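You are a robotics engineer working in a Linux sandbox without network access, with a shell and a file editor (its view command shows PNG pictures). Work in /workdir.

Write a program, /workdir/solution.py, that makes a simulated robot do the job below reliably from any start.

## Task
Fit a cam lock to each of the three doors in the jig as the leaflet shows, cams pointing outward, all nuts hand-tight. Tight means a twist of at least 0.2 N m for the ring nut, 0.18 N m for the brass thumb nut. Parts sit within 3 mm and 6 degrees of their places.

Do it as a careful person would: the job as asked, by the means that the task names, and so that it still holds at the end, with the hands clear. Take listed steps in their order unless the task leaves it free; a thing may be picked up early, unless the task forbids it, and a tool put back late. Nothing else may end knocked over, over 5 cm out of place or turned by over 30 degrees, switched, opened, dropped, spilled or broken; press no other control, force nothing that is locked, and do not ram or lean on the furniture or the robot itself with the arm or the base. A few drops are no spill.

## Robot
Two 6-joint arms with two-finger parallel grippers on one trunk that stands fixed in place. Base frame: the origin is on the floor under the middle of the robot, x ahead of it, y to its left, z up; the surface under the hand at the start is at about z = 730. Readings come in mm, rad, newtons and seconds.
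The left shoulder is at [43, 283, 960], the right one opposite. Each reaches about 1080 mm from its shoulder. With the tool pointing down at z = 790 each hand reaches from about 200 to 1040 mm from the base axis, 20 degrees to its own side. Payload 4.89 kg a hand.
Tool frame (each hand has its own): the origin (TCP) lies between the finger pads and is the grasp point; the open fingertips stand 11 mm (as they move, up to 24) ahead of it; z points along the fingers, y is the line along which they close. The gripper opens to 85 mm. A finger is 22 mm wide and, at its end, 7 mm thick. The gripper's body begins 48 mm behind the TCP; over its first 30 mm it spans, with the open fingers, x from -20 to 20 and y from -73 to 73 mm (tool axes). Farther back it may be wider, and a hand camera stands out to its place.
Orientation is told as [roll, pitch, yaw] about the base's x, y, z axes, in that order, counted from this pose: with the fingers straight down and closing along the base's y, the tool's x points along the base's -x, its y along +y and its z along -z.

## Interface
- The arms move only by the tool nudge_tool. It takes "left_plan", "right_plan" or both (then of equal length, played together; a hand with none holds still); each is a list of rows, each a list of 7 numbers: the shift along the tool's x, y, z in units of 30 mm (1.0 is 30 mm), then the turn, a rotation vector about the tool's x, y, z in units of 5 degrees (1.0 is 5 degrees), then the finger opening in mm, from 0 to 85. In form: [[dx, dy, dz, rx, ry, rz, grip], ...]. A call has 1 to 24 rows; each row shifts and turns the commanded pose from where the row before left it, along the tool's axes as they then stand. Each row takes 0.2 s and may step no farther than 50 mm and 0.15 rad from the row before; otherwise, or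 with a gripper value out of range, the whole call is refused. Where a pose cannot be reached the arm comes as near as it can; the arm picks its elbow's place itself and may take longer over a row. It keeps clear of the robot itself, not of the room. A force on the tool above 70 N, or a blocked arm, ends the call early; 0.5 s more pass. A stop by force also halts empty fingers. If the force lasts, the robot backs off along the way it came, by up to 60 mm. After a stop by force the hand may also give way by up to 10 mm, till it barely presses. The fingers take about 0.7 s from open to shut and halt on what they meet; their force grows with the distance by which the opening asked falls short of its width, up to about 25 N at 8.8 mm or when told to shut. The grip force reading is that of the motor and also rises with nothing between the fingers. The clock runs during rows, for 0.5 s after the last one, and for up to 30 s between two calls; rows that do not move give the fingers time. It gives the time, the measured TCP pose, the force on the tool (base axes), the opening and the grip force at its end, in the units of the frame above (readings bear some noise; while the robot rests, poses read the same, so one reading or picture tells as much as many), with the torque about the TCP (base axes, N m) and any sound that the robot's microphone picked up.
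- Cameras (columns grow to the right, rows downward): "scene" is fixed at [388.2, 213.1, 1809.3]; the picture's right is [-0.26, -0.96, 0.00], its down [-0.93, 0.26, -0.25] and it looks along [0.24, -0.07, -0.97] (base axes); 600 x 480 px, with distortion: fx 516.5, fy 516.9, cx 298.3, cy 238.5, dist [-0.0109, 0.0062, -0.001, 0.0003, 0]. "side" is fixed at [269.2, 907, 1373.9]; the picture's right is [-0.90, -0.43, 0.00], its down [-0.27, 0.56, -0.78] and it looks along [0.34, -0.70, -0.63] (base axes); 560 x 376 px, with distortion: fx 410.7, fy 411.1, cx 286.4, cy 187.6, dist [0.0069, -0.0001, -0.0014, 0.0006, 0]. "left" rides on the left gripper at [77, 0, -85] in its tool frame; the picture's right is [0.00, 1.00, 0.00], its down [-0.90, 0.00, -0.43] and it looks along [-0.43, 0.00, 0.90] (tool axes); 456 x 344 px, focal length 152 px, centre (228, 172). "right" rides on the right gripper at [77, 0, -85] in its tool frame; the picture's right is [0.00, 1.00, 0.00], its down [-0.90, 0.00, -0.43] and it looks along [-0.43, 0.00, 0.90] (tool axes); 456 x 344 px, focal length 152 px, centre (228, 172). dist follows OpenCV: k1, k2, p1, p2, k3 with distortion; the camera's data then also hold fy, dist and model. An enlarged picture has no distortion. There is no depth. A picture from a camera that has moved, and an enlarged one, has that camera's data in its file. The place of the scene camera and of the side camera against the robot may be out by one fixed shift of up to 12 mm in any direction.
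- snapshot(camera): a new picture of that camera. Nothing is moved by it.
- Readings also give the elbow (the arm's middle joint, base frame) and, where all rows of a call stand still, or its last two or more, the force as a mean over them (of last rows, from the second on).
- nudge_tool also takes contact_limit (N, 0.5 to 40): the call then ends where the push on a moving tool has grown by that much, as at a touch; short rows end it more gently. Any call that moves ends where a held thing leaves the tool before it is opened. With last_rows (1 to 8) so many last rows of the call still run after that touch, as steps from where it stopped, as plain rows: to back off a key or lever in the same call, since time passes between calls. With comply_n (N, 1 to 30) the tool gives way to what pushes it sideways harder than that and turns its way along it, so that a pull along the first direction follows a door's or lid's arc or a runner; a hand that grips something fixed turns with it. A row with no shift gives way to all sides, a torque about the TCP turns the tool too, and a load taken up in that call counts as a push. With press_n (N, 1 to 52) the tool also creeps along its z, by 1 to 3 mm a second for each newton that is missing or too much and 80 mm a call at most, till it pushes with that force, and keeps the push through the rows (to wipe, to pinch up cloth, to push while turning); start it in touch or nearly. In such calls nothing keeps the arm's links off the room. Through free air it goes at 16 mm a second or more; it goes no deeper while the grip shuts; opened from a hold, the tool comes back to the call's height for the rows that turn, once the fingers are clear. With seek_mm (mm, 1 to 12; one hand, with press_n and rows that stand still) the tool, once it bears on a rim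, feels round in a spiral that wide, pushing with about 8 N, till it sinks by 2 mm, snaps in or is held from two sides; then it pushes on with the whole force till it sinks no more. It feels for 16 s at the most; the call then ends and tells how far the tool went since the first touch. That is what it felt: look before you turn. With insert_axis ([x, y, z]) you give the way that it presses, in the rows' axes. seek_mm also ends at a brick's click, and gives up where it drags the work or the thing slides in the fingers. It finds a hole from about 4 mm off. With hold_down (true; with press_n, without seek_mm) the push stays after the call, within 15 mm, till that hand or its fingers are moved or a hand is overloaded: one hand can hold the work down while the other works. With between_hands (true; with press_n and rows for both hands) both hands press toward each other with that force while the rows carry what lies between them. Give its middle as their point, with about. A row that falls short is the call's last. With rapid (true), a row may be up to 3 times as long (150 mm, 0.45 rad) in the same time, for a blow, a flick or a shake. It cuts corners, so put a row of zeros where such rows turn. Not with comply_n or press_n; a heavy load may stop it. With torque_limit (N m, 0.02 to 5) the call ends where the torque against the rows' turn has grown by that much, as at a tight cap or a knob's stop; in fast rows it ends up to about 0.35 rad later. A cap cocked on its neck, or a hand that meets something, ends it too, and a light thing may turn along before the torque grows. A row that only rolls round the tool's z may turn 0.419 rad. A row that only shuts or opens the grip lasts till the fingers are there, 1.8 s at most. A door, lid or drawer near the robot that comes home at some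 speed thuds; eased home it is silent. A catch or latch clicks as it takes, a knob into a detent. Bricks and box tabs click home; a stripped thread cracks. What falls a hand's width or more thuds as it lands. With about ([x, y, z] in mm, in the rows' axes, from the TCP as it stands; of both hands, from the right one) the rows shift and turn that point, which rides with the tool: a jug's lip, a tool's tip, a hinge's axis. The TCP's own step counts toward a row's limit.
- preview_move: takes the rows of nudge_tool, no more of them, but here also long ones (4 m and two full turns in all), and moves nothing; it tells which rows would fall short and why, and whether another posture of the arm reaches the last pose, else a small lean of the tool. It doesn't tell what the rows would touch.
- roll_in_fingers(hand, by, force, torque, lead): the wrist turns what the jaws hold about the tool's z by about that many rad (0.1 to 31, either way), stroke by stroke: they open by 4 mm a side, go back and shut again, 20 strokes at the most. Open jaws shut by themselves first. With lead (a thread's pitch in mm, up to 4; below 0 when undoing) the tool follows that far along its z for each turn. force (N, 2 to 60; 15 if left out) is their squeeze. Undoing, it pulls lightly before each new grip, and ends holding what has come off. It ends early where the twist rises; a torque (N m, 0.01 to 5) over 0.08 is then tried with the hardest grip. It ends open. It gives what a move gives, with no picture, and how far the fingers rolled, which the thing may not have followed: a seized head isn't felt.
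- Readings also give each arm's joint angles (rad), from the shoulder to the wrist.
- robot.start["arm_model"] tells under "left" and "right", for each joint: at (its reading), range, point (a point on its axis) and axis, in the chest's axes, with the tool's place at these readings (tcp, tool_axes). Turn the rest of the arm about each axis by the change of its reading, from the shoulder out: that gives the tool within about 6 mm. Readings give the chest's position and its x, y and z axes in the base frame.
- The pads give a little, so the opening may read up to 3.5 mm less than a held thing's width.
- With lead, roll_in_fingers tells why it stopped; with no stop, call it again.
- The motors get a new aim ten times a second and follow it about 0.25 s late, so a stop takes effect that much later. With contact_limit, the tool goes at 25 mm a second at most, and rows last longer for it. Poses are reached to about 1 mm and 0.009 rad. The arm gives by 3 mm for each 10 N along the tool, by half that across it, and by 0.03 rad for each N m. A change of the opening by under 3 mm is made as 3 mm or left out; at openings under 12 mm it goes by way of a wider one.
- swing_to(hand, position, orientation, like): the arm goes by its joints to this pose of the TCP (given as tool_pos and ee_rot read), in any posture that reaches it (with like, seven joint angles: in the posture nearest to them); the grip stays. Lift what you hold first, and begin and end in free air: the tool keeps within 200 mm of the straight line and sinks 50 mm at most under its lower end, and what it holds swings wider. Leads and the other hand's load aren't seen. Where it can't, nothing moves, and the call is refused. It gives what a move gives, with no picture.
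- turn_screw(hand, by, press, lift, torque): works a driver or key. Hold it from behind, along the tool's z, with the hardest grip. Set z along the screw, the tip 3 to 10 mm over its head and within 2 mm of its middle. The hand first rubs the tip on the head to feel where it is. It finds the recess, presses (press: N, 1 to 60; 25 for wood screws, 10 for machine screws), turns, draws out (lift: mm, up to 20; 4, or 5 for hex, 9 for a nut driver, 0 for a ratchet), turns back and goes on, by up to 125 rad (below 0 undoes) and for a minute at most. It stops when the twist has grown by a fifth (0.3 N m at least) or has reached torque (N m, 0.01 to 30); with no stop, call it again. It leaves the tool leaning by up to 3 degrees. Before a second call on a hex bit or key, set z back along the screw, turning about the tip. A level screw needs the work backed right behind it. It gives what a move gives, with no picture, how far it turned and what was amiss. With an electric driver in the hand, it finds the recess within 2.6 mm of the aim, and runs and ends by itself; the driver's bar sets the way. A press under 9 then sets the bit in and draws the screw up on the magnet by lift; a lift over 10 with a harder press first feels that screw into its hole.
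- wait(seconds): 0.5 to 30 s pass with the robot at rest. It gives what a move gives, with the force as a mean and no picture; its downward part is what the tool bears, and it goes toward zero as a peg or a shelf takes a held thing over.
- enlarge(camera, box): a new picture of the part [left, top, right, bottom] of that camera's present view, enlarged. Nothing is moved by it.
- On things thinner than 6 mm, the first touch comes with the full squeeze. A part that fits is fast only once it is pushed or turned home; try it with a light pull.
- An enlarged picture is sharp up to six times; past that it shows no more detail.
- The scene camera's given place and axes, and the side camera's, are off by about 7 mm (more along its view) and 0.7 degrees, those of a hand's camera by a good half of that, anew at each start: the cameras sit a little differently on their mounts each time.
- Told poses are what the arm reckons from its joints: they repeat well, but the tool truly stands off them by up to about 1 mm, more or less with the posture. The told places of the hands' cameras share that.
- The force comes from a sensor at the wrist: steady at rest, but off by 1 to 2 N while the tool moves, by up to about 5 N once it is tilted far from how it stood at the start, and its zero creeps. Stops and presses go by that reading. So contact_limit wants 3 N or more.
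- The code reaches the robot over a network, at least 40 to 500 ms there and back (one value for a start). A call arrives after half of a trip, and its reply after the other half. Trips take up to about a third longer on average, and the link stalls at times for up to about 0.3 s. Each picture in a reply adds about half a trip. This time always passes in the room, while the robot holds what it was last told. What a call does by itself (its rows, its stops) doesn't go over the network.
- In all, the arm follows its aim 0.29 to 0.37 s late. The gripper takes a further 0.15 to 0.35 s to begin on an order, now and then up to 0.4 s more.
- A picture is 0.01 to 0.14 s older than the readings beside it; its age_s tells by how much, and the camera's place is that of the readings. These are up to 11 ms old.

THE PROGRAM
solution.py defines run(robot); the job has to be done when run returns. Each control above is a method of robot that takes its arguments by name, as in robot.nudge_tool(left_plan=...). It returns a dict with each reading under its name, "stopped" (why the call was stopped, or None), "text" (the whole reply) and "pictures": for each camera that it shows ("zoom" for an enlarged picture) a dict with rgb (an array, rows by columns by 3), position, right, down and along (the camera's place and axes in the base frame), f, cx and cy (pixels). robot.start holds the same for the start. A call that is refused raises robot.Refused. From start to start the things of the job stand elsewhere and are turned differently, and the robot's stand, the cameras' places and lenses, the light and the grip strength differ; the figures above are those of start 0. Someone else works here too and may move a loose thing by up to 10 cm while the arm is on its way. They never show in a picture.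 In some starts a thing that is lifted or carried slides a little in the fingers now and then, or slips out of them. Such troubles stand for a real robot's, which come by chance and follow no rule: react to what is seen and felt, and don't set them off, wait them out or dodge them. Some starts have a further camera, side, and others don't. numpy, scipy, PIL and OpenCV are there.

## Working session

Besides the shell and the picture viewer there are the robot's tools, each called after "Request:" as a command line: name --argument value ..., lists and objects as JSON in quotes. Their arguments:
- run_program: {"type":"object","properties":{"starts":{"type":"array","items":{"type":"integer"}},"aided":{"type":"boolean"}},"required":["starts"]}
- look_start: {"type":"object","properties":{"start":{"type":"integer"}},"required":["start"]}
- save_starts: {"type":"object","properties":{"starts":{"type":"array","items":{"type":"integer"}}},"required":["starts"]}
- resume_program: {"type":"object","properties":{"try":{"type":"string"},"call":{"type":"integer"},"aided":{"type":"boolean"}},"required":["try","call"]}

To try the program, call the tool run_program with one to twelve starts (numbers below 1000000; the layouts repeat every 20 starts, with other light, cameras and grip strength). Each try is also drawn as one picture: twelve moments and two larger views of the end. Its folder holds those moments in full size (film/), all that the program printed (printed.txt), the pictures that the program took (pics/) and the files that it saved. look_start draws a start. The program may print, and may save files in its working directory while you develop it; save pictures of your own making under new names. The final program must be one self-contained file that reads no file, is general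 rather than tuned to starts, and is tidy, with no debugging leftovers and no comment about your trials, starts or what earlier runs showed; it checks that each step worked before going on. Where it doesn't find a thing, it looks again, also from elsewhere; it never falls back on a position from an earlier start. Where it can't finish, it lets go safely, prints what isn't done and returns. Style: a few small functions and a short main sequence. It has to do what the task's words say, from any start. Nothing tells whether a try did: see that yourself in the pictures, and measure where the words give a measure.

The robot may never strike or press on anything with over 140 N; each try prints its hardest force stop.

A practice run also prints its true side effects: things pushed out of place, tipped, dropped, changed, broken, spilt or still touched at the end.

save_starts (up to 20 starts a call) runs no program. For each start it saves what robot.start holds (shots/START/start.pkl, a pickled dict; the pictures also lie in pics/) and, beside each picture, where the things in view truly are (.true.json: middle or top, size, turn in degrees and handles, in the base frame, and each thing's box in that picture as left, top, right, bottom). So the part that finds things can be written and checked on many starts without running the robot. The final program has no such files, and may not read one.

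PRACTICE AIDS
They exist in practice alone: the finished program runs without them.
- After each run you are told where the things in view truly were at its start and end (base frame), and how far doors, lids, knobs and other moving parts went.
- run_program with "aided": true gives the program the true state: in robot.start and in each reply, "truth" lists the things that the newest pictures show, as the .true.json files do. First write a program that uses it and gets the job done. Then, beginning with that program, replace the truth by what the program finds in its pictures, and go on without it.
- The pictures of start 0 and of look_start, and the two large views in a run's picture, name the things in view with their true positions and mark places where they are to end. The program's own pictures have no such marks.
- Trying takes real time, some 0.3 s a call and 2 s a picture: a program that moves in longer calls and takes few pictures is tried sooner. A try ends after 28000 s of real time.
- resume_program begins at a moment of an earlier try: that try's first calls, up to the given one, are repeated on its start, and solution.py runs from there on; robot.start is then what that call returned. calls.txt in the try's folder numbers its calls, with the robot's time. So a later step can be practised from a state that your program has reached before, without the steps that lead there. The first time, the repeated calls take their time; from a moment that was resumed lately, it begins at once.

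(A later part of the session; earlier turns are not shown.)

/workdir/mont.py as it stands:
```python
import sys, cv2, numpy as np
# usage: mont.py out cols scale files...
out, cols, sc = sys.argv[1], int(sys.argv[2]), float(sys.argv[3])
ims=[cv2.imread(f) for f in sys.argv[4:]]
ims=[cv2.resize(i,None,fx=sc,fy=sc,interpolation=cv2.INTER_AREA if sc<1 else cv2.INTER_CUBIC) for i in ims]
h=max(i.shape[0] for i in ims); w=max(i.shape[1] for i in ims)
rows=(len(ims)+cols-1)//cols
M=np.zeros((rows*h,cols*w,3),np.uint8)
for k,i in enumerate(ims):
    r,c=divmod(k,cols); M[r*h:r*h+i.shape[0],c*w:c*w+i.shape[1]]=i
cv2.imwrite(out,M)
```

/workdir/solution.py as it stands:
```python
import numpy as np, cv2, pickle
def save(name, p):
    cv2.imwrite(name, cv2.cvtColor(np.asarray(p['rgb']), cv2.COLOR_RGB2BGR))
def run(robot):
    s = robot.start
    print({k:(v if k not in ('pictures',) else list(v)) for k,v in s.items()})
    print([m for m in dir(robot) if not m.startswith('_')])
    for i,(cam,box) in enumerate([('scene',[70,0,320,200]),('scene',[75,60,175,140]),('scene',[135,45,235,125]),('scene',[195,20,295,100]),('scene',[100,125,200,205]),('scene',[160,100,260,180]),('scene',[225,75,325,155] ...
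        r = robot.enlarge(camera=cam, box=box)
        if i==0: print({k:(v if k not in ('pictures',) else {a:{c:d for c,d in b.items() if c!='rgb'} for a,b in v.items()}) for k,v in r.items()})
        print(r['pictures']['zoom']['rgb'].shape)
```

```bash
cd /workdir; cat > lib0.py <<'E'
import numpy as np, cv2, pickle, time
from scipy.spatial.transform import Rotation as Rot
R0 = np.diag([-1., 1., -1.])
def Rz(a): return Rot.from_rotvec([0,0,a]).as_matrix()
def Ry(a): return Rot.from_rotvec([0,a,0]).as_matrix()
def down(yaw, tilt=0.): return Rz(yaw) @ R0 @ Ry(tilt)
D=np.pi/180
LOG=[]
class Arm:
    def __init__(s, robot, side):
        s.robot, s.side, s.r, s.grip = robot, side, robot.start, 85.
    def get(s,k): return np.array(s.r[f'{s.side}_{k}'])
    @property
    def p(s): return s.get('tool_pos')
    @property
    def R(s): return Rot.from_euler('xyz', s.get('ee_rot')).as_matrix() @ R0
    def rows(s, rows, **kw):
        s.r = s.robot.nudge_tool(**{s.side+'_plan':[[float(x) for x in r] for r in rows]}, **kw)
        s.grip = rows[-1][6]
        return s.r
    def move(s, p, R=None, grip=None, step=40., rest=0, **kw):
        p=np.array(p,float); R = s.R if R is None else R; grip = s.grip if grip is None else grip
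        while True:
            p0,Ra=s.p,s.R
            w=Rot.from_matrix(Ra.T@R).as_rotvec()
            n=int(max(1,np.ceil(np.linalg.norm(p-p0)/step),np.ceil(np.linalg.norm(w)/0.14)))
            rows=[[*((Ra@Rot.from_rotvec(w*i/n).as_matrix()).T@(p-p0)/n/30),*(w/n/(5*D)),grip] for i in range(n)]+[[0]*6+[grip]]*rest
            s.rows(rows[:24],**kw)
            if len(rows)<=24 or s.r['stopped']: return s.r
    def show(s,tag=''):
        print(tag, s.r['clock'], s.p, s.get('ee_rot'), 'F',s.get('wrist_force'),'T',s.get('ft_torque'),'w',s.get('gripper_width'),s.get('grasp_force'), s.r['stopped'])
    def zoom(s,P,half,tag=''):
        Rc=s.R@np.array([[0,1,0],[-.903,0,-.43],[-.43,0,.903]]).T
        q=Rc.T@(np.array(P)-s.p-s.R@[77,0,-85]); u=q[:2]/q[2]*152.5+[228,172]
        h=max(38,half/q[2]*152.5)
        box=[int(u[0]-h),int(u[1]-h*.754),int(u[0]+h),int(u[1]+h*.754)]
        r=s.robot.enlarge(camera=s.side,box=box); 
        LOG.append(dict(tag=tag,side=s.side,pic=r['pictures']['zoom'],p=np.array(r[s.side+'_tool_pos']),rot=r[s.side+'_ee_rot'],box=box))
        return r['pictures']['zoom']
def things(robot,name): return [t for t in robot.start['truth'] if name in t['name']]
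def dump(): pickle.dump(LOG,open('log.pkl','wb'))
E
cat > exp.py <<'E'
def run(robot):
    L,R=Arm(robot,'left'),Arm(robot,'right')
    t=time.time()
    L.move([450,500,1000],down(0)); L.show('L'); print(L.r['text']); print(list(L.r['pictures'])); print(time.time()-t)
    R.r=L.r
    R.move([700,-84,900],down(0)); R.show('a')
    R.move([780,-84,810],down(0)); R.show('b')
    R.move([780,-84,810],down(0),rest=2); R.show('b')
    R.zoom([780,-84,760],30,'barrel')
    R.move([780,-84,810],down(60*D),rest=2); R.show('c')
    R.zoom([780,-84,760],30,'barrel')
    R.move([830,-84,810],down(0*D),rest=2); R.show('c')
    R.zoom([780,-84,760],30,'barrel')
    R.move([720,-80,800],down(0*D),rest=2); R.show('c')
    R.zoom([696,-80,750],30,'cam')
    R.move([696,-80,800],down(90*D),rest=2); R.show('c')
    R.zoom([696,-80,750],30,'cam')
    R.move([640,-80,790],down(0*D),rest=2); R.show('c')
    R.zoom([627,-80,742],30,'ring')
    R.move([580,20,790],down(0*D),rest=2); R.show('c')
    R.zoom([564,30,740],30,'thumb')
    R.move([700,67,800],down(0*D),rest=2); R.show('c')
    R.zoom([698,67,740],30,'barrel')
    R.move([700,67,800],down(90*D),rest=2); R.show('c')
    R.zoom([698,67,740],30,'barrel')
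    R.move([620,130,800],down(0*D),rest=2); R.show('c')
    R.zoom([620,130,755],50,'jig')
    r=robot.snapshot(camera='right'); print(r['text'])
    print(time.time()-t)
    dump()
E
cat lib0.py exp.py > solution.py
```

```text
(no output)
```

Request:
run_program --starts '[0]' --aided true

```text
start 0: the program crashed; ended at 8 s after 5 calls; force stops 0; side effects: none; picture: runs/003_start0/film.png
truly, at the start (base frame, mm): door jig middle [613.0, 162.0, 742.0], turned 9.0 degrees; lock barrel middle [698.0, 67.0, 738.0], turned -79.0 degrees; red pigeonhole door middle [638.0, 521.0, 752.0], turned -103.0 degrees; lock cam middle [696.0, -18.0, 749.0], turned -90.0 degrees; lock barrel middle [760.0, 2.0, 760.0], turned 132.0 degrees; yellow pigeonhole door middle [618.0, 436.0, 752.0], turned -103.0 degrees; lock cam middle [696.0, -80.0, 749.0], turned -90.0 degrees; lock barrel middle [780.0, -84.0, 760.0], turned 34.0 degrees; blue pigeonhole door middle [657.0, 607.0, 752.0], turned -103.0 degrees; lock cam middle [696.0, -142.0, 749.0], turned -90.0 degrees; ring nut middle [568.0, -92.0, 742.0], turned -70.0 degrees; brass thumb nut middle [572.0, -18.0, 744.0], turned -90.0 degrees; ring nut middle [627.0, -80.0, 742.0], turned -90.0 degrees; brass thumb nut middle [564.0, 30.0, 738.0], turned 11.0 degrees; ring nut middle [627.0, -142.0, 742.0], turned -90.0 degrees; brass thumb nut middle [572.0, -142.0, 744.0], turned -90.0 degrees
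truly, at the end (base frame, mm): door jig middle [613.0, 162.0, 742.0], turned 9.0 degrees; lock barrel middle [698.0, 67.0, 738.0], turned -79.0 degrees; red pigeonhole door middle [638.0, 521.0, 752.0], turned -103.0 degrees; lock cam middle [696.0, -18.0, 749.0], turned -90.0 degrees; lock barrel middle [760.0, 2.0, 760.0], turned 132.0 degrees; yellow pigeonhole door middle [618.0, 436.0, 752.0], turned -103.0 degrees; lock cam middle [696.0, -80.0, 749.0], turned -90.0 degrees; lock barrel middle [780.0, -84.0, 760.0], turned 34.0 degrees; blue pigeonhole door middle [657.0, 607.0, 752.0], turned -103.0 degrees; lock cam middle [696.0, -142.0, 749.0], turned -90.0 degrees; ring nut middle [568.0, -92.0, 742.0], turned -70.0 degrees; brass thumb nut middle [572.0, -18.0, 744.0], turned -90.0 degrees; ring nut middle [627.0, -80.0, 742.0], turned -90.0 degrees; brass thumb nut middle [564.0, 30.0, 738.0], turned 11.0 degrees; ring nut middle [627.0, -142.0, 742.0], turned -90.0 degrees; brass thumb nut middle [572.0, -142.0, 744.0], turned -90.0 degrees
L 2.3 [ 448.9  500.5 1000.1] [-0.003 -0.002  0.   ] F [-0.6 -1.  -0.2] T [ 0.16 -0.07  0.01] w 85.3 0.1 None
clock: 2.3
left_tool_pos: [448.9, 500.5, 1000.1]
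left_ee_rot: [-0.003, -0.002, 0.0]
left_wrist_force: [-0.6, -1.0, -0.2]
left_ft_torque: [0.16, -0.07, 0.01]
left_gripper_width: 85.3
left_grasp_force: 0.1
left_joint angles: [-0.55, -0.225, 0.0, 2.14, 1.913, 1.567, -0.55]
left_elbow: [-17.0, 364.3, 1374.0]
right_tool_pos: [681.5, -281.0, 1014.5]
right_ee_rot: [0.002, -0.002, 0.0]
right_wrist_force: [-0.4, 0.0, 0.2]
right_ft_torque: [0.0, -0.05, 0.0]
right_gripper_width: 85.3
right_grasp_force: 0.1
right_joint angles: [0.007, 0.347, 0.0, 1.491, 1.84, 1.569, 0.007]
right_elbow: [204.2, -412.1, 1360.0]
left joints allow a turn about the tool's z of: [2.443, -3.491]
chest position: [0.0, -0.1, 960.0]
chest axes: [[1.0, 0.0, 0.0001], [0.0, 1.0, 0.0001], [-0.0001, -0.0001, 1.0]]
[]
1.4113190174102783
a 4.3 [699.8 -83.6 899.7] [-0.002  0.     0.   ] F [-0.2  0.   0.4] T [ 0.01 -0.03  0.01] w 85.3 0.0 None
b 6.0 [780.5 -84.5 809.9] [0.002 0.    0.   ] F [-0.3  0.3 -0.3] T [-0.05 -0.04  0.02] w 85.3 0.0 None
b 7.3 [780.1 -84.4 810.1] [ 0.002 -0.002  0.   ] F [-0.4  0.1  0.2] T [-0.03 -0.05  0.01] w 85.3 0.0 None
Traceback (most recent call last):
  File "solution.py", line 50, in run
    R.zoom([780,-84,760],30,'barrel')
    ~~~~~~^^^^^^^^^^^^^^^^^^^^^^^^^^^
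  File "solution.py", line 38, in zoom
    LOG.append(dict(tag=tag,side=s.side,pic=r['pictures']['zoom'],p=np.array(r[s.side+'_tool_pos']),rot=r[s.side+'_ee_rot'],box=box))
                                                                             ~^^^^^^^^^^^^^^^^^^^^
KeyError: 'right_tool_pos'
```

```bash
cd /workdir; sed -i "s/p=np.array(r\[s.side+'_tool_pos'\]),rot=r\[s.side+'_ee_rot'\]/p=s.p,R=s.R,text=r['text']/" lib0.py; cat lib0.py exp.py > solution.py
```

```text
(no output)
```

Request:
run_program --starts '[0]' --aided true

```text
start 0: the program ran to its end; ended at 35 s after 24 calls; force stops 0; side effects: none; picture: runs/004_start0/film.png
truly, at the start (base frame, mm): door jig middle [613.0, 162.0, 742.0], turned 9.0 degrees; lock barrel middle [698.0, 67.0, 738.0], turned -79.0 degrees; red pigeonhole door middle [638.0, 521.0, 752.0], turned -103.0 degrees; lock cam middle [696.0, -18.0, 749.0], turned -90.0 degrees; lock barrel middle [760.0, 2.0, 760.0], turned 132.0 degrees; yellow pigeonhole door middle [618.0, 436.0, 752.0], turned -103.0 degrees; lock cam middle [696.0, -80.0, 749.0], turned -90.0 degrees; lock barrel middle [780.0, -84.0, 760.0], turned 34.0 degrees; blue pigeonhole door middle [657.0, 607.0, 752.0], turned -103.0 degrees; lock cam middle [696.0, -142.0, 749.0], turned -90.0 degrees; ring nut middle [568.0, -92.0, 742.0], turned -70.0 degrees; brass thumb nut middle [572.0, -18.0, 744.0], turned -90.0 degrees; ring nut middle [627.0, -80.0, 742.0], turned -90.0 degrees; brass thumb nut middle [564.0, 30.0, 738.0], turned 11.0 degrees; ring nut middle [627.0, -142.0, 742.0], turned -90.0 degrees; brass thumb nut middle [572.0, -142.0, 744.0], turned -90.0 degrees
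truly, at the end (base frame, mm): door jig middle [613.0, 162.0, 742.0], turned 9.0 degrees; lock barrel middle [698.0, 67.0, 738.0], turned -79.0 degrees; red pigeonhole door middle [638.0, 521.0, 752.0], turned -103.0 degrees; lock cam middle [696.0, -18.0, 749.0], turned -90.0 degrees; lock barrel middle [760.0, 2.0, 760.0], turned 132.0 degrees; yellow pigeonhole door middle [618.0, 436.0, 752.0], turned -103.0 degrees; lock cam middle [696.0, -80.0, 749.0], turned -90.0 degrees; lock barrel middle [780.0, -84.0, 760.0], turned 34.0 degrees; blue pigeonhole door middle [657.0, 607.0, 752.0], turned -103.0 degrees; lock cam middle [696.0, -142.0, 749.0], turned -90.0 degrees; ring nut middle [568.0, -92.0, 742.0], turned -70.0 degrees; brass thumb nut middle [572.0, -18.0, 744.0], turned -90.0 degrees; ring nut middle [627.0, -80.0, 742.0], turned -90.0 degrees; brass thumb nut middle [564.0, 30.0, 738.0], turned 11.0 degrees; ring nut middle [627.0, -142.0, 742.0], turned -90.0 degrees; brass thumb nut middle [572.0, -142.0, 744.0], turned -90.0 degrees
L 2.3 [ 449.3  500.6 1000.1] [-0.003  0.     0.   ] F [-0.8 -1.2 -0.1] T [ 0.21 -0.11  0.01] w 85.3 0.1 None
clock: 2.3
left_tool_pos: [449.3, 500.6, 1000.1]
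left_ee_rot: [-0.003, 0.0, 0.0]
left_wrist_force: [-0.8, -1.2, -0.1]
left_ft_torque: [0.21, -0.11, 0.01]
left_gripper_width: 85.3
left_grasp_force: 0.1
left_joint angles: [-0.55, -0.223, 0.0, 2.138, 1.913, 1.567, -0.55]
left_elbow: [-17.0, 365.3, 1374.0]
right_tool_pos: [681.6, -281.0, 1014.4]
right_ee_rot: [0.002, -0.002, 0.0]
right_wrist_force: [0.0, -0.3, 0.1]
right_ft_torque: [0.04, -0.01, 0.0]
right_gripper_width: 85.3
right_grasp_force: 0.1
right_joint angles: [0.007, 0.346, 0.0, 1.492, 1.84, 1.569, 0.007]
right_elbow: [204.2, -412.1, 1360.0]
left joints allow a turn about the tool's z of: [2.443, -3.491]
chest position: [0.1, -0.1, 960.0]
chest axes: [[1.0, 0.0001, 0.0], [-0.0001, 1.0, 0.0001], [0.0, -0.0001, 1.0]]
[]
1.4980719089508057
a 4.3 [700.5 -83.8 899.8] [-0.002  0.     0.   ] F [-0.1  0.2  0.4] T [-0.03 -0.02  0.02] w 85.3 0.1 None
b 5.7 [779.5 -83.7 809.8] [0.    0.002 0.002] F [0.3 0.  0.4] T [-0.01  0.05  0.01] w 85.3 0.0 None
b 7.0 [779.3 -83.9 809.6] [ 0.002 -0.002  0.   ] F [-0.1 -0.2 -0.2] T [0.03 0.   0.01] w 85.3 0.0 None
c 10.0 [780.2 -84.4 809.6] [ 1.000e-03 -2.000e-03  1.047e+00] F [-0.3 -0.4 -0.1] T [ 0.07 -0.03  0.  ] w 85.3 0.0 None
c 13.1 [830.6 -84.1 810. ] [-0.005  0.003 -0.004] F [-0.2 -0.2 -0.2] T [ 0.03 -0.03  0.02] w 85.3 0.1 None
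c 15.1 [719.3 -80.1 800.6] [ 0.005 -0.002  0.007] F [-0.3  0.4  0.4] T [-0.04 -0.03  0.01] w 85.3 0.1 None
c 18.9 [696.4 -80.2 799.6] [-0.002  0.     1.569] F [0.3 0.2 0.3] T [-0.02  0.05  0.01] w 85.3 0.0 None
c 22.8 [640.  -79.7 789.7] [-0.005  0.001  0.002] F [ 0.   0.1 -0.2] T [0.01 0.   0.  ] w 85.3 0.0 None
c 24.8 [580.1  20.1 790.4] [ 0.    -0.001 -0.007] F [ 0.1 -0.2  0.2] T [0.03 0.03 0.  ] w 85.3 0.1 None
c 27.0 [699.8  67.6 799.9] [0.004 0.007 0.002] F [-0.1 -0.2 -0.2] T [ 0.03 -0.02  0.  ] w 85.3 0.1 None
c 30.9 [700.5  67.1 799.5] [-0.002  0.     1.573] F [-0.1  0.   0.3] T [-0.01  0.    0.01] w 85.3 0.0 None
c 34.7 [619.4 130.  799.6] [-0.005 -0.002  0.004] F [ 0.3 -0.1  0.1] T [0.02 0.05 0.01] w 85.3 0.1 None
taken
23.726961851119995
```

```bash
cd /workdir; ls runs/004_start0 runs/004_start0/pics | tr '\n' ' '; python3 mont.py tmp/a.png 4 1 runs/004_start0/pics/*zoom.png runs/004_start0/pics/01?_right.png
```

```text
runs/004_start0: calls.txt film film.png log.pkl pics printed.txt solution.py  runs/004_start0/pics: 000_left.json 000_left.png 000_right.json 000_right.png 000_scene.json 000_scene.png 000_side.json 000_side.png 006_zoom.json 006_zoom.png 008_zoom.json 008_zoom.png 011_zoom.json 011_zoom.png 013_zoom.json 013_zoom.png 016_zoom.json 016_zoom.png 018_zoom.json 018_zoom.png 021_zoom.json 021_zoom.png 023_zoom.json 023_zoom.png 026_zoom.json 026_zoom.png 028_zoom.json 028_zoom.png 029_right.json 029_right.png [ WARN:0@0.053] global loadsave.cpp:275 findDecoder imread_('runs/004_start0/pics/01?_right.png'): can't open/read file: check file path/integrity
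Traceback (most recent call last):
  File "/workdir/mont.py", line 5, in <module>
    ims=[cv2.resize(i,None,fx=sc,fy=sc,interpolation=cv2.INTER_AREA if sc<1 else cv2.INTER_CUBIC) for i in ims]
         ~~~~~~~~~~^^^^^^^^^^^^^^^^^^^^^^^^^^^^^^^^^^^^^^^^^^^^^^^^^^^^^^^^^^^^^^^^^^^^^^^^^^^^^^
cv2.error: OpenCV(4.12.0) /io/opencv/modules/imgproc/src/resize.cpp:4208: error: (-215:Assertion failed) !ssize.empty() in function 'resize'
```

View /workdir/tmp/a.png

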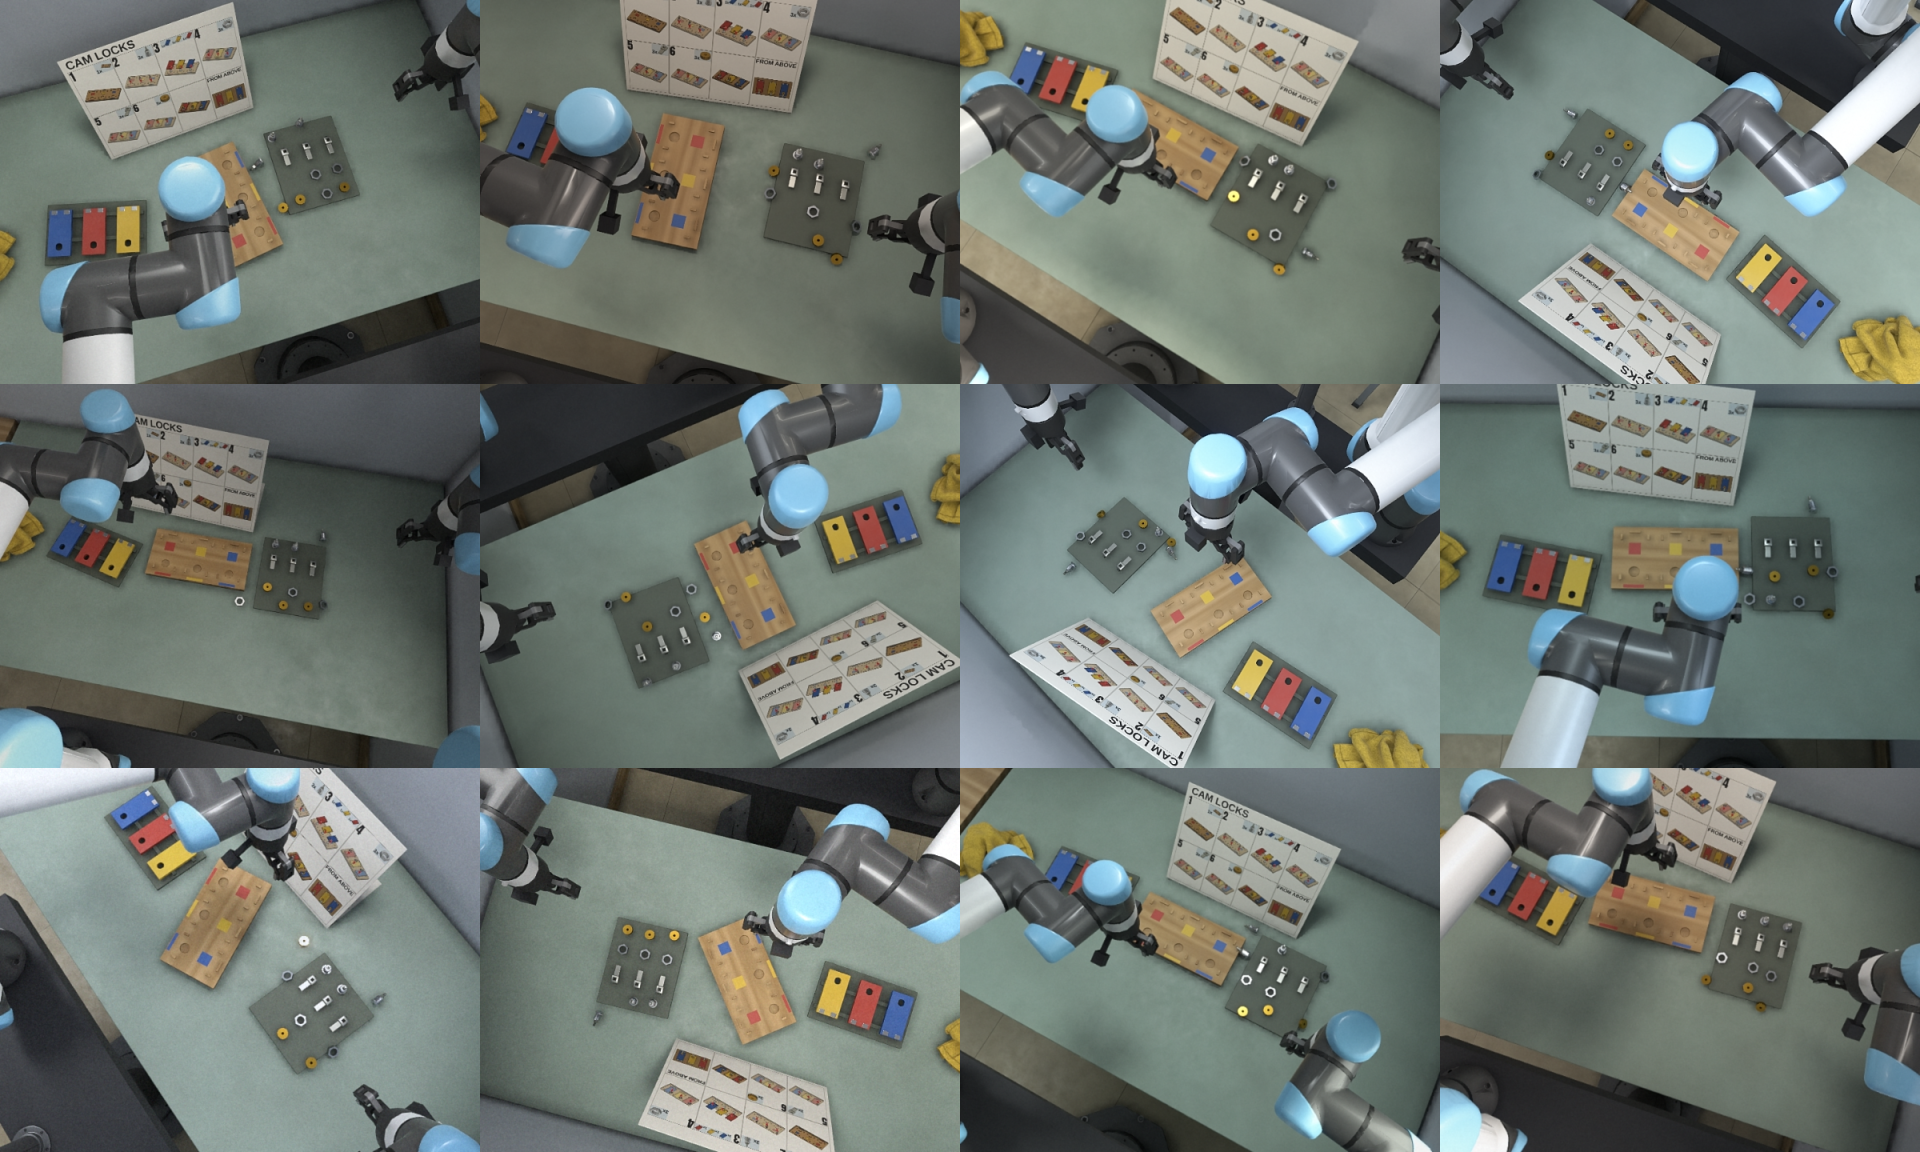

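```bash
cd /workdir; rm tmp/a.png; python3 mont.py tmp/a.png 4 1 runs/004_start0/pics/*zoom.png runs/004_start0/pics/029_right.png; cat runs/004_start0/calls.txt | tr '\n' ';'; python3 -c "
import pickle, numpy as np
np.set_printoptions(precision=4,suppress=True)
for e in pickle.load(open('runs/004_start0/log.pkl','rb')):
    p=e['pic']; R=e['R']
    print(e['tag'],e['box'],p['f'],p['cx'],p['cy'],p['rgb'].shape, R.T@(p['position']-e['p']), R.T@p['right'],R.T@p['along'])
print(e['text'])
"
```

```text
1 2.3 s nudge_tool;2 4.3 s nudge_tool;3 5.7 s nudge_tool;4 7.0 s nudge_tool;5 7.2 s enlarge;6 10.0 s nudge_tool;7 10.2 s enlarge;8 13.1 s nudge_tool;9 13.2 s enlarge;10 15.1 s nudge_tool;11 15.3 s enlarge;12 18.9 s nudge_tool;13 19.1 s enlarge;14 22.8 s nudge_tool;15 22.9 s enlarge;16 24.8 s nudge_tool;17 25.0 s enlarge;18 27.0 s nudge_tool;19 27.2 s enlarge;20 30.9 s nudge_tool;21 31.1 s enlarge;22 34.7 s nudge_tool;23 34.9 s enlarge;24 35.2 s snapshot;barrel [189, 155, 265, 212] 914.9 234.0 103.0 (344, 456, 3) [ 76.731    0.5691 -84.5527] [ 0.0021  1.     -0.0003] [-0.4298  0.0011  0.9029]
barrel [190, 154, 266, 212] 904.4 228.0 106.8 (344, 456, 3) [ 76.4719  -0.1851 -84.4533] [ 0.0016  1.     -0.0004] [-0.4314  0.001   0.9021]
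barrel [190, 104, 266, 161] 914.9 228.0 409.0 (344, 456, 3) [ 77.2572   0.3701 -84.3715] [ 0.0022  1.     -0.0008] [-0.4304  0.0016  0.9026]
cam [190, 132, 266, 190] 904.4 228.0 237.2 (344, 456, 3) [ 76.6356   0.1584 -84.1537] [ 0.0008  1.     -0.0012] [-0.4305  0.0014  0.9025]
cam [190, 155, 266, 212] 914.9 228.0 103.0 (344, 456, 3) [ 76.2002  -0.1051 -84.1   ] [-0.      1.     -0.0004] [-0.4309  0.0004  0.9024]
ring [189, 144, 265, 201] 914.9 234.0 169.0 (344, 456, 3) [ 76.8833   0.2315 -84.4254] [ 0.0006  1.     -0.0015] [-0.4296  0.0017  0.903 ]
thumb [200, 139, 276, 197] 904.4 168.7 195.7 (344, 456, 3) [ 76.6186   0.1631 -84.4767] [ 0.0007  1.     -0.0021] [-0.4306  0.0022  0.9025]
barrel [189, 148, 265, 206] 904.4 233.9 142.3 (344, 456, 3) [ 77.0929   0.1905 -84.3623] [ 0.0009  1.     -0.0005] [-0.4316  0.0009  0.902 ]
barrel [192, 150, 268, 207] 914.9 216.0 133.0 (344, 456, 3) [ 76.3998  -0.0006 -84.5002] [ 0.0003  1.     -0.0004] [-0.4315  0.0006  0.9021]
jig [177, 148, 278, 224] 688.4 230.3 108.8 (344, 456, 3) [ 76.8282   0.5867 -84.2578] [ 0.0014  1.     -0.0002] [-0.4306  0.0008  0.9026]
4.51 times; it has an f, cx and cy of its own
```

View /workdir/tmp/a.png

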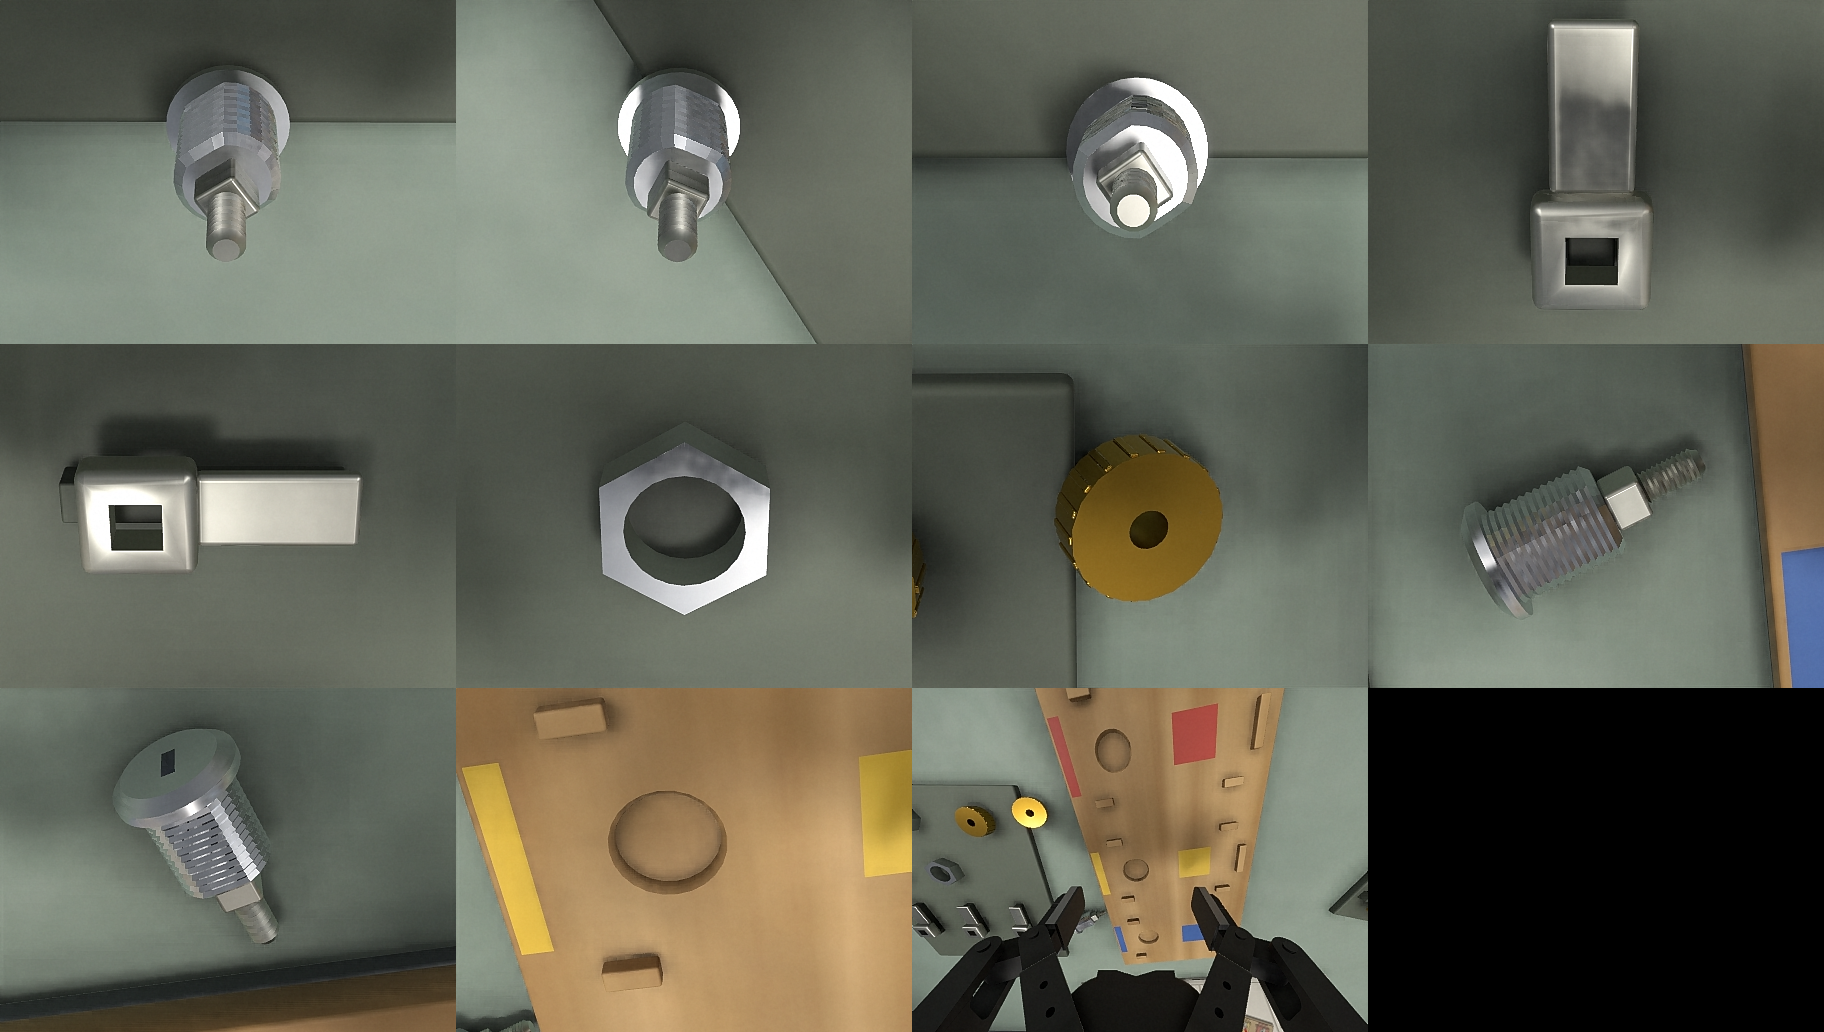

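```bash
cd /workdir; cat > exp.py <<'E'
np.set_printoptions(precision=3,suppress=True,linewidth=200)
def run(robot):
    L,R=Arm(robot,'left'),Arm(robot,'right')
    L.move([450,500,1000],down(0))
    R.r=L.r
    R.move([650,-100,850],down(0),rest=3); R.show('a')
    def cam():
        p=robot.snapshot(camera='right')['pictures']['right']
        Rc=np.array([p['right'],p['down'],p['along']]).T
        M=np.array([[0,1,0],[-.9026,0,-.4305],[-.4305,0,.9026]]).T
        Rt=Rc@M.T
        print('    cam->tcp',p['position']-Rt@[76.7,0,-84.4],Rot.from_matrix(Rt@R0.T).as_euler('xyz'), R.get('joint angles'))
    cam()
    for i in range(2):
        R.r=robot.wait(seconds=0.5); R.show('w'); cam()
    for i in range(4):
        R.rows([[-0.3/30,0,0,0,0,0,85]]); R.show('+0.3x'); cam()
    for i in range(3):
        R.rows([[0.3/30,0,0,0,0,0,85]]); R.show('-0.3x'); cam()
    for i in range(3):
        R.rows([[0,0,0,0,0,0,85]]); R.show('0'); 
    for i in range(4):
        R.rows([[0,(-1)**i,0,0,0,0,85]]*2); R.show('y60'); cam()
    for i in range(4):
        R.rows([[0,0,0,0,0,(-1)**i*4,85]]*4); R.show('roll'); cam()
    print(robot.preview_move(right_plan=[[-20,0,0,0,0,0,85]]))
    for w in (60,40,30,26,20,12,8,0):
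        R.rows([[0,0,0,0,0,0,w]]); R.show('grip%d'%w); robot.enlarge(camera='right',box=[140,150,316,283])
    dump()
E
cat lib0.py exp.py > solution.py
```

```text
(no output)
```

Request:
run_program --starts '[11]'

```text
start 11: the program ran to its end; ended at 43 s after 57 calls; force stops 0; side effects: none; picture: runs/005_start11/film.png
truly, at the start (base frame, mm): door jig middle [643.0, 154.0, 742.0], turned -86.0 degrees; lock barrel middle [708.0, -79.0, 760.0], turned -87.0 degrees; red pigeonhole door middle [574.0, 478.0, 752.0], turned -99.0 degrees; lock cam middle [647.0, -82.0, 749.0], turned -87.0 degrees; lock barrel middle [711.0, -141.0, 760.0], turned -87.0 degrees; yellow pigeonhole door middle [560.0, 391.0, 752.0], turned -99.0 degrees; lock cam middle [650.0, -144.0, 749.0], turned -87.0 degrees; lock barrel middle [715.0, -203.0, 760.0], turned -87.0 degrees; blue pigeonhole door middle [587.0, 565.0, 752.0], turned -99.0 degrees; lock cam middle [654.0, -206.0, 749.0], turned -87.0 degrees; ring nut middle [580.0, -61.0, 742.0], turned 142.0 degrees; brass thumb nut middle [513.0, -42.0, 738.0], turned 81.0 degrees; ring nut middle [582.0, -147.0, 742.0], turned -87.0 degrees; brass thumb nut middle [527.0, -150.0, 744.0], turned -87.0 degrees; ring nut middle [575.0, -199.0, 742.0], turned 68.0 degrees; brass thumb nut middle [492.0, -198.0, 740.0], turned 144.0 degrees
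truly, at the end (base frame, mm): door jig middle [643.0, 154.0, 742.0], turned -86.0 degrees; lock barrel middle [708.0, -79.0, 760.0], turned -87.0 degrees; red pigeonhole door middle [574.0, 478.0, 752.0], turned -99.0 degrees; lock cam middle [647.0, -82.0, 749.0], turned -87.0 degrees; lock barrel middle [711.0, -141.0, 760.0], turned -87.0 degrees; yellow pigeonhole door middle [560.0, 391.0, 752.0], turned -99.0 degrees; lock cam middle [650.0, -144.0, 749.0], turned -87.0 degrees; lock barrel middle [715.0, -203.0, 760.0], turned -87.0 degrees; blue pigeonhole door middle [587.0, 565.0, 752.0], turned -99.0 degrees; lock cam middle [654.0, -206.0, 749.0], turned -87.0 degrees; ring nut middle [580.0, -61.0, 742.0], turned 142.0 degrees; brass thumb nut middle [513.0, -42.0, 738.0], turned 81.0 degrees; ring nut middle [582.0, -147.0, 742.0], turned -87.0 degrees; brass thumb nut middle [527.0, -150.0, 744.0], turned -87.0 degrees; ring nut middle [575.0, -199.0, 742.0], turned 68.0 degrees; brass thumb nut middle [492.0, -198.0, 740.0], turned 144.0 degrees
.003 -0.002  0.   ] F [ 0.2 -0.3 -0.4] T [0.04 0.01 0.02] w 85.3 0.1 None
    cam->tcp [649.586 -40.395 849.869] [-0.003 -0.001 -0.   ] [0.38  0.646 0.    1.482 2.128 1.574 0.382]
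y60 23.8 [649.5 -99.4 849.8] [ 0.002 -0.002  0.   ] F [ 0.6 -0.1  0.2] T [0.02 0.09 0.04] w 85.3 0.1 None
    cam->tcp [ 649.486 -100.023  849.772] [-0.001 -0.001 -0.001] [0.297 0.585 0.    1.59  2.176 1.571 0.297]
roll 25.5 [649.7 -99.9 850. ] [ 0.    -0.001 -1.4  ] F [0.5 0.3 0. ] T [-0.05  0.08  0.04] w 85.3 0.1 None
    cam->tcp [ 649.8   -100.097  849.991] [-0.001 -0.002 -1.4  ] [0.297 0.585 0.    1.588 2.173 1.573 1.696]
roll 27.2 [649.7 -99.9 850.1] [-0.002 -0.002  0.   ] F [ 0.8 -0.3 -0.3] T [0.06 0.13 0.01] w 85.3 0.1 None
    cam->tcp [ 649.62  -100.375  850.118] [-0.002 -0.001  0.001] [0.297 0.585 0.    1.59  2.176 1.573 0.297]
roll 28.9 [649.7 -99.9 850.1] [ 0.    -0.001 -1.395] F [ 0.5  0.1 -0.1] T [0.   0.1  0.02] w 85.3 0.1 None
    cam->tcp [ 649.633 -100.29   850.329] [-0.001 -0.003 -1.396] [0.297 0.585 0.    1.588 2.173 1.573 1.691]
roll 30.6 [649.7 -99.9 850.1] [0.002 0.001 0.   ] F [ 0.3  0.1 -0.2] T [-0.01  0.03  0.02] w 85.3 0.1 None
    cam->tcp [ 649.831 -100.419  849.852] [-0.     0.002  0.   ] [0.295 0.585 0.    1.588 2.171 1.569 0.297]
{'stopped': None, 'text': 'right hand would fall short: row 1 (row 1: joint 3 at its end (1 is at the shoulder); short by 331.0 mm and 0.0 rad; no clear posture reaches the last pose from here)', 'right hand would fall short': 'row 1 (row 1: joint 3 at its end (1 is at the shoulder); short by 331.0 mm and 0.0 rad; no clear posture reaches the last pose from here)', 'pictures': {}}
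grip60 32.4 [649.6 -99.8 850.1] [0.    0.001 0.   ] F [0.5 0.  0. ] T [-0.01  0.06  0.03] w 60.5 0.1 None
grip40 33.9 [649.6 -99.8 850.1] [0.    0.001 0.   ] F [ 0.3  0.2 -0.1] T [-0.04  0.03  0.02] w 40.3 0.1 None
grip30 35.5 [649.6 -99.8 850.1] [0.    0.001 0.   ] F [ 0.5  0.1 -0.1] T [-0.02  0.05  0.02] w 30.2 0.1 None
grip26 37.0 [649.6 -99.8 850.1] [0.    0.001 0.   ] F [ 0.3  0.  -0.2] T [0.   0.03 0.03] w 26.3 0.0 None
grip20 38.5 [649.6 -99.8 850.1] [0.    0.001 0.   ] F [ 0.4  0.2 -0.1] T [-0.03  0.03  0.02] w 20.2 0.0 None
grip12 40.0 [649.6 -99.8 850.1] [0.    0.001 0.   ] F [ 0.3 -0.2  0. ] T [0.02 0.03 0.03] w 11.9 0.0 None
grip8 41.5 [649.6 -99.8 850.1] [0.    0.001 0.   ] F [ 0.4  0.2 -0.1] T [-0.04  0.04  0.03] w 8.3 0.0 None
grip0 43.2 [649.6 -99.8 850.1] [0.    0.001 0.   ] F [0.3 0.2 0. ] T [-0.05  0.02  0.02] w 0.0 33.8 None
```

View /workdir/tmp/a.png

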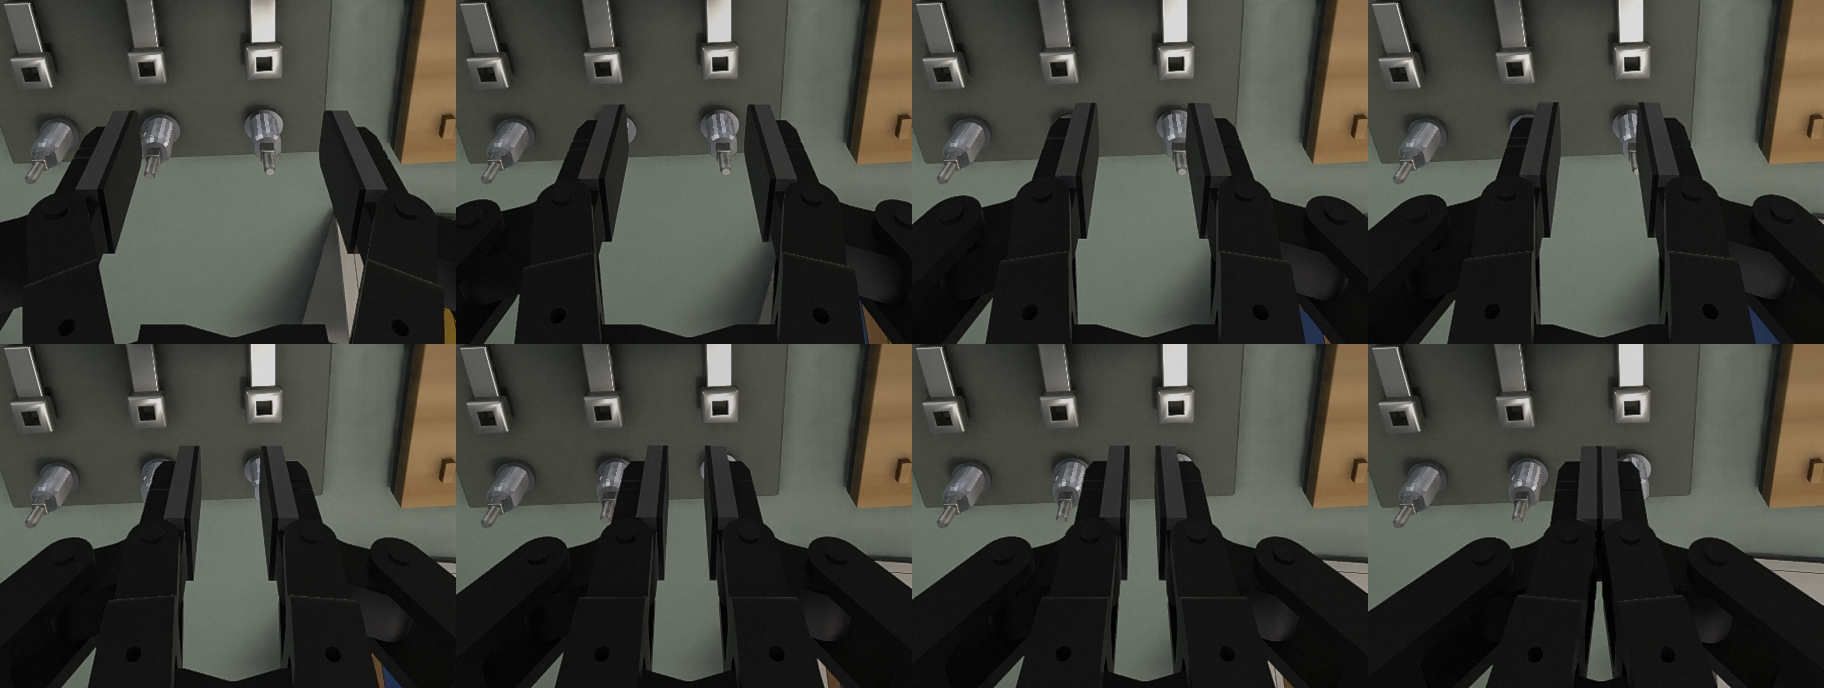

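```bash
cd /workdir; cat > lib0.py <<'E'
import numpy as np, cv2, pickle, time
from scipy.spatial.transform import Rotation as Rot
np.set_printoptions(precision=3,suppress=True,linewidth=200)
R0 = np.diag([-1., 1., -1.])
def Rz(a): return Rot.from_rotvec([0,0,a]).as_matrix()
def Ry(a): return Rot.from_rotvec([0,a,0]).as_matrix()
def down(yaw, tilt=0.): return Rz(yaw) @ R0 @ Ry(tilt)
D=np.pi/180
LOG=[]
OUT=open('out.txt','w')
def log(*a): print(*a,file=OUT,flush=True)
CAMP=np.array([76.6,0,-84.4]); CAMR=np.array([[0,1,0],[-.9026,0,-.4305],[-.4305,0,.9026]]).T
class Arm:
    def __init__(s, robot, side):
        s.robot, s.side, s.r, s.grip = robot, side, robot.start, 85.
        s.sync()
    def sync(s): s.ap,s.aR=s.p,s.R
    def get(s,k): return np.array(s.r[f'{s.side}_{k}'])
    @property
    def p(s): return s.get('tool_pos')
    @property
    def R(s): return Rot.from_euler('xyz', s.get('ee_rot')).as_matrix() @ R0
    def rows(s, rows, **kw):
        s.r = s.robot.nudge_tool(**{s.side+'_plan':[[float(x) for x in r] for r in rows]}, **kw)
        s.grip = rows[-1][6]
        for r in rows:
            s.ap=s.ap+s.aR@np.array(r[:3])*30; s.aR=s.aR@Rot.from_rotvec(np.array(r[3:6])*5*D).as_matrix()
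        if s.r['stopped'] or set(kw)-{'contact_limit','torque_limit'}: s.sync()
        return s.r
    def move(s, p=None, R=None, grip=None, step=40., rest=0, turn=0.14, **kw):
        p=s.ap if p is None else np.array(p,float); R = s.aR if R is None else R; grip = s.grip if grip is None else grip
        while True:
            p0,Ra=s.ap,s.aR
            w=Rot.from_matrix(Ra.T@R).as_rotvec()
            n=int(max(1,np.ceil(np.linalg.norm(p-p0)/step),np.ceil(np.linalg.norm(w)/turn)))
            rows=[[*((Ra@Rot.from_rotvec(w*i/n).as_matrix()).T@(p-p0)/n/30),*(w/n/(5*D)),grip] for i in range(n)]+[[0]*6+[grip]]*rest
            s.rows(rows[:24],**kw)
            if len(rows)<=24 or s.r['stopped']: return s.r
    def show(s,tag='',full=False):
        log(tag, s.r['clock'], s.p, s.get('ee_rot'), 'F',s.get('wrist_force'),'T',s.get('ft_torque'),'w',s.get('gripper_width'),s.get('grasp_force'), s.r['stopped'])
        if full: log('    ',[l for l in s.r['text'].split('\n') if not l.startswith(('left','right','chest','clock'))])
    def zoom(s,P,half,tag=''):
        Rc=s.R@CAMR
        q=Rc.T@(np.array(P)-s.p-s.R@CAMP); u=q[:2]/q[2]*152.5+[228,172]
        h=min(227,max(38,half/q[2]*152.5)); hh=np.array([h,h*.754]); u=np.clip(u,hh,np.array([456,344])-hh)
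        box=[int(x) for x in (*(u-hh),*(u+hh))]
        r=s.robot.enlarge(camera=s.side,box=box); 
        LOG.append(dict(tag=tag,side=s.side,pic=r['pictures']['zoom'],p=s.p,R=s.R,w=s.get('gripper_width'),P=np.array(P),truth=r.get('truth')))
        return r['pictures']['zoom']
    def view(s,P,yaw,tilt,dist,half,tag='',up=0.):
        R=down(yaw,tilt); d=R@CAMR@np.array([0,-np.sin(up),np.cos(up)])
        s.move(np.array(P)-d*dist-R@CAMP,R,rest=3)
        return s.zoom(P,half,tag)
def things(robot,name): return [t for t in robot.start['truth'] if name in t['name']]
def dump(): pickle.dump(LOG,open('log.pkl','wb'))
E
cat > exp.py <<'E'
def run(robot):
    L,R=Arm(robot,'left'),Arm(robot,'right')
    R.move([500,-500,1000],down(0))
    J=np.array([643,154,750.]); Rj=Rz(-86*D)
    for yaw,tilt in ((0,0),(0,25),(60,0),(110,0),(60,-15),(-60,10),(-120,0),(-165,20),(-60,20)):
        L.view(J,yaw*D,tilt*D,230,170,'jig'); L.show()
    for x in (-100,0,100):
        for y,yaw in ((-40,0),(40,0),(-40,-80)):
            L.view(J+Rj@[x,y,0],yaw*D,20*D if yaw==0 else 0,150,62,'jigc')
    Dd=np.array([574,478,754.])
    for yaw,tilt in ((0,0),(0,25),(60,0),(110,0),(-60,10),(-120,0)):
        L.view(Dd,yaw*D,tilt*D,170,80,'door'); L.show()
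    for yaw,tilt in ((0,0),(0,25),(80,0),(-80,0)):
        L.view(Dd+Rz(-99*D)@[0,-38,0],yaw*D,tilt*D,150,30,'doorhole'); L.show()
    for tag,P in (('barrel',[708,-79,760]),('cam',[647,-82,749]),('ring',[580,-61,742]),('thumb',[527,-150,744])):
        L.move(L.ap+[0,0,60])
        for yaw,tilt in ((0,0),(0,25),(-50,-15),(-110,-15),(-160,10),(-60,0),(50,-10)):
            L.view(P,yaw*D,tilt*D,165,30,tag,up=-0.15); L.show()
    dump()
E
cat lib0.py exp.py > solution.py
```

```text
(no output)
```

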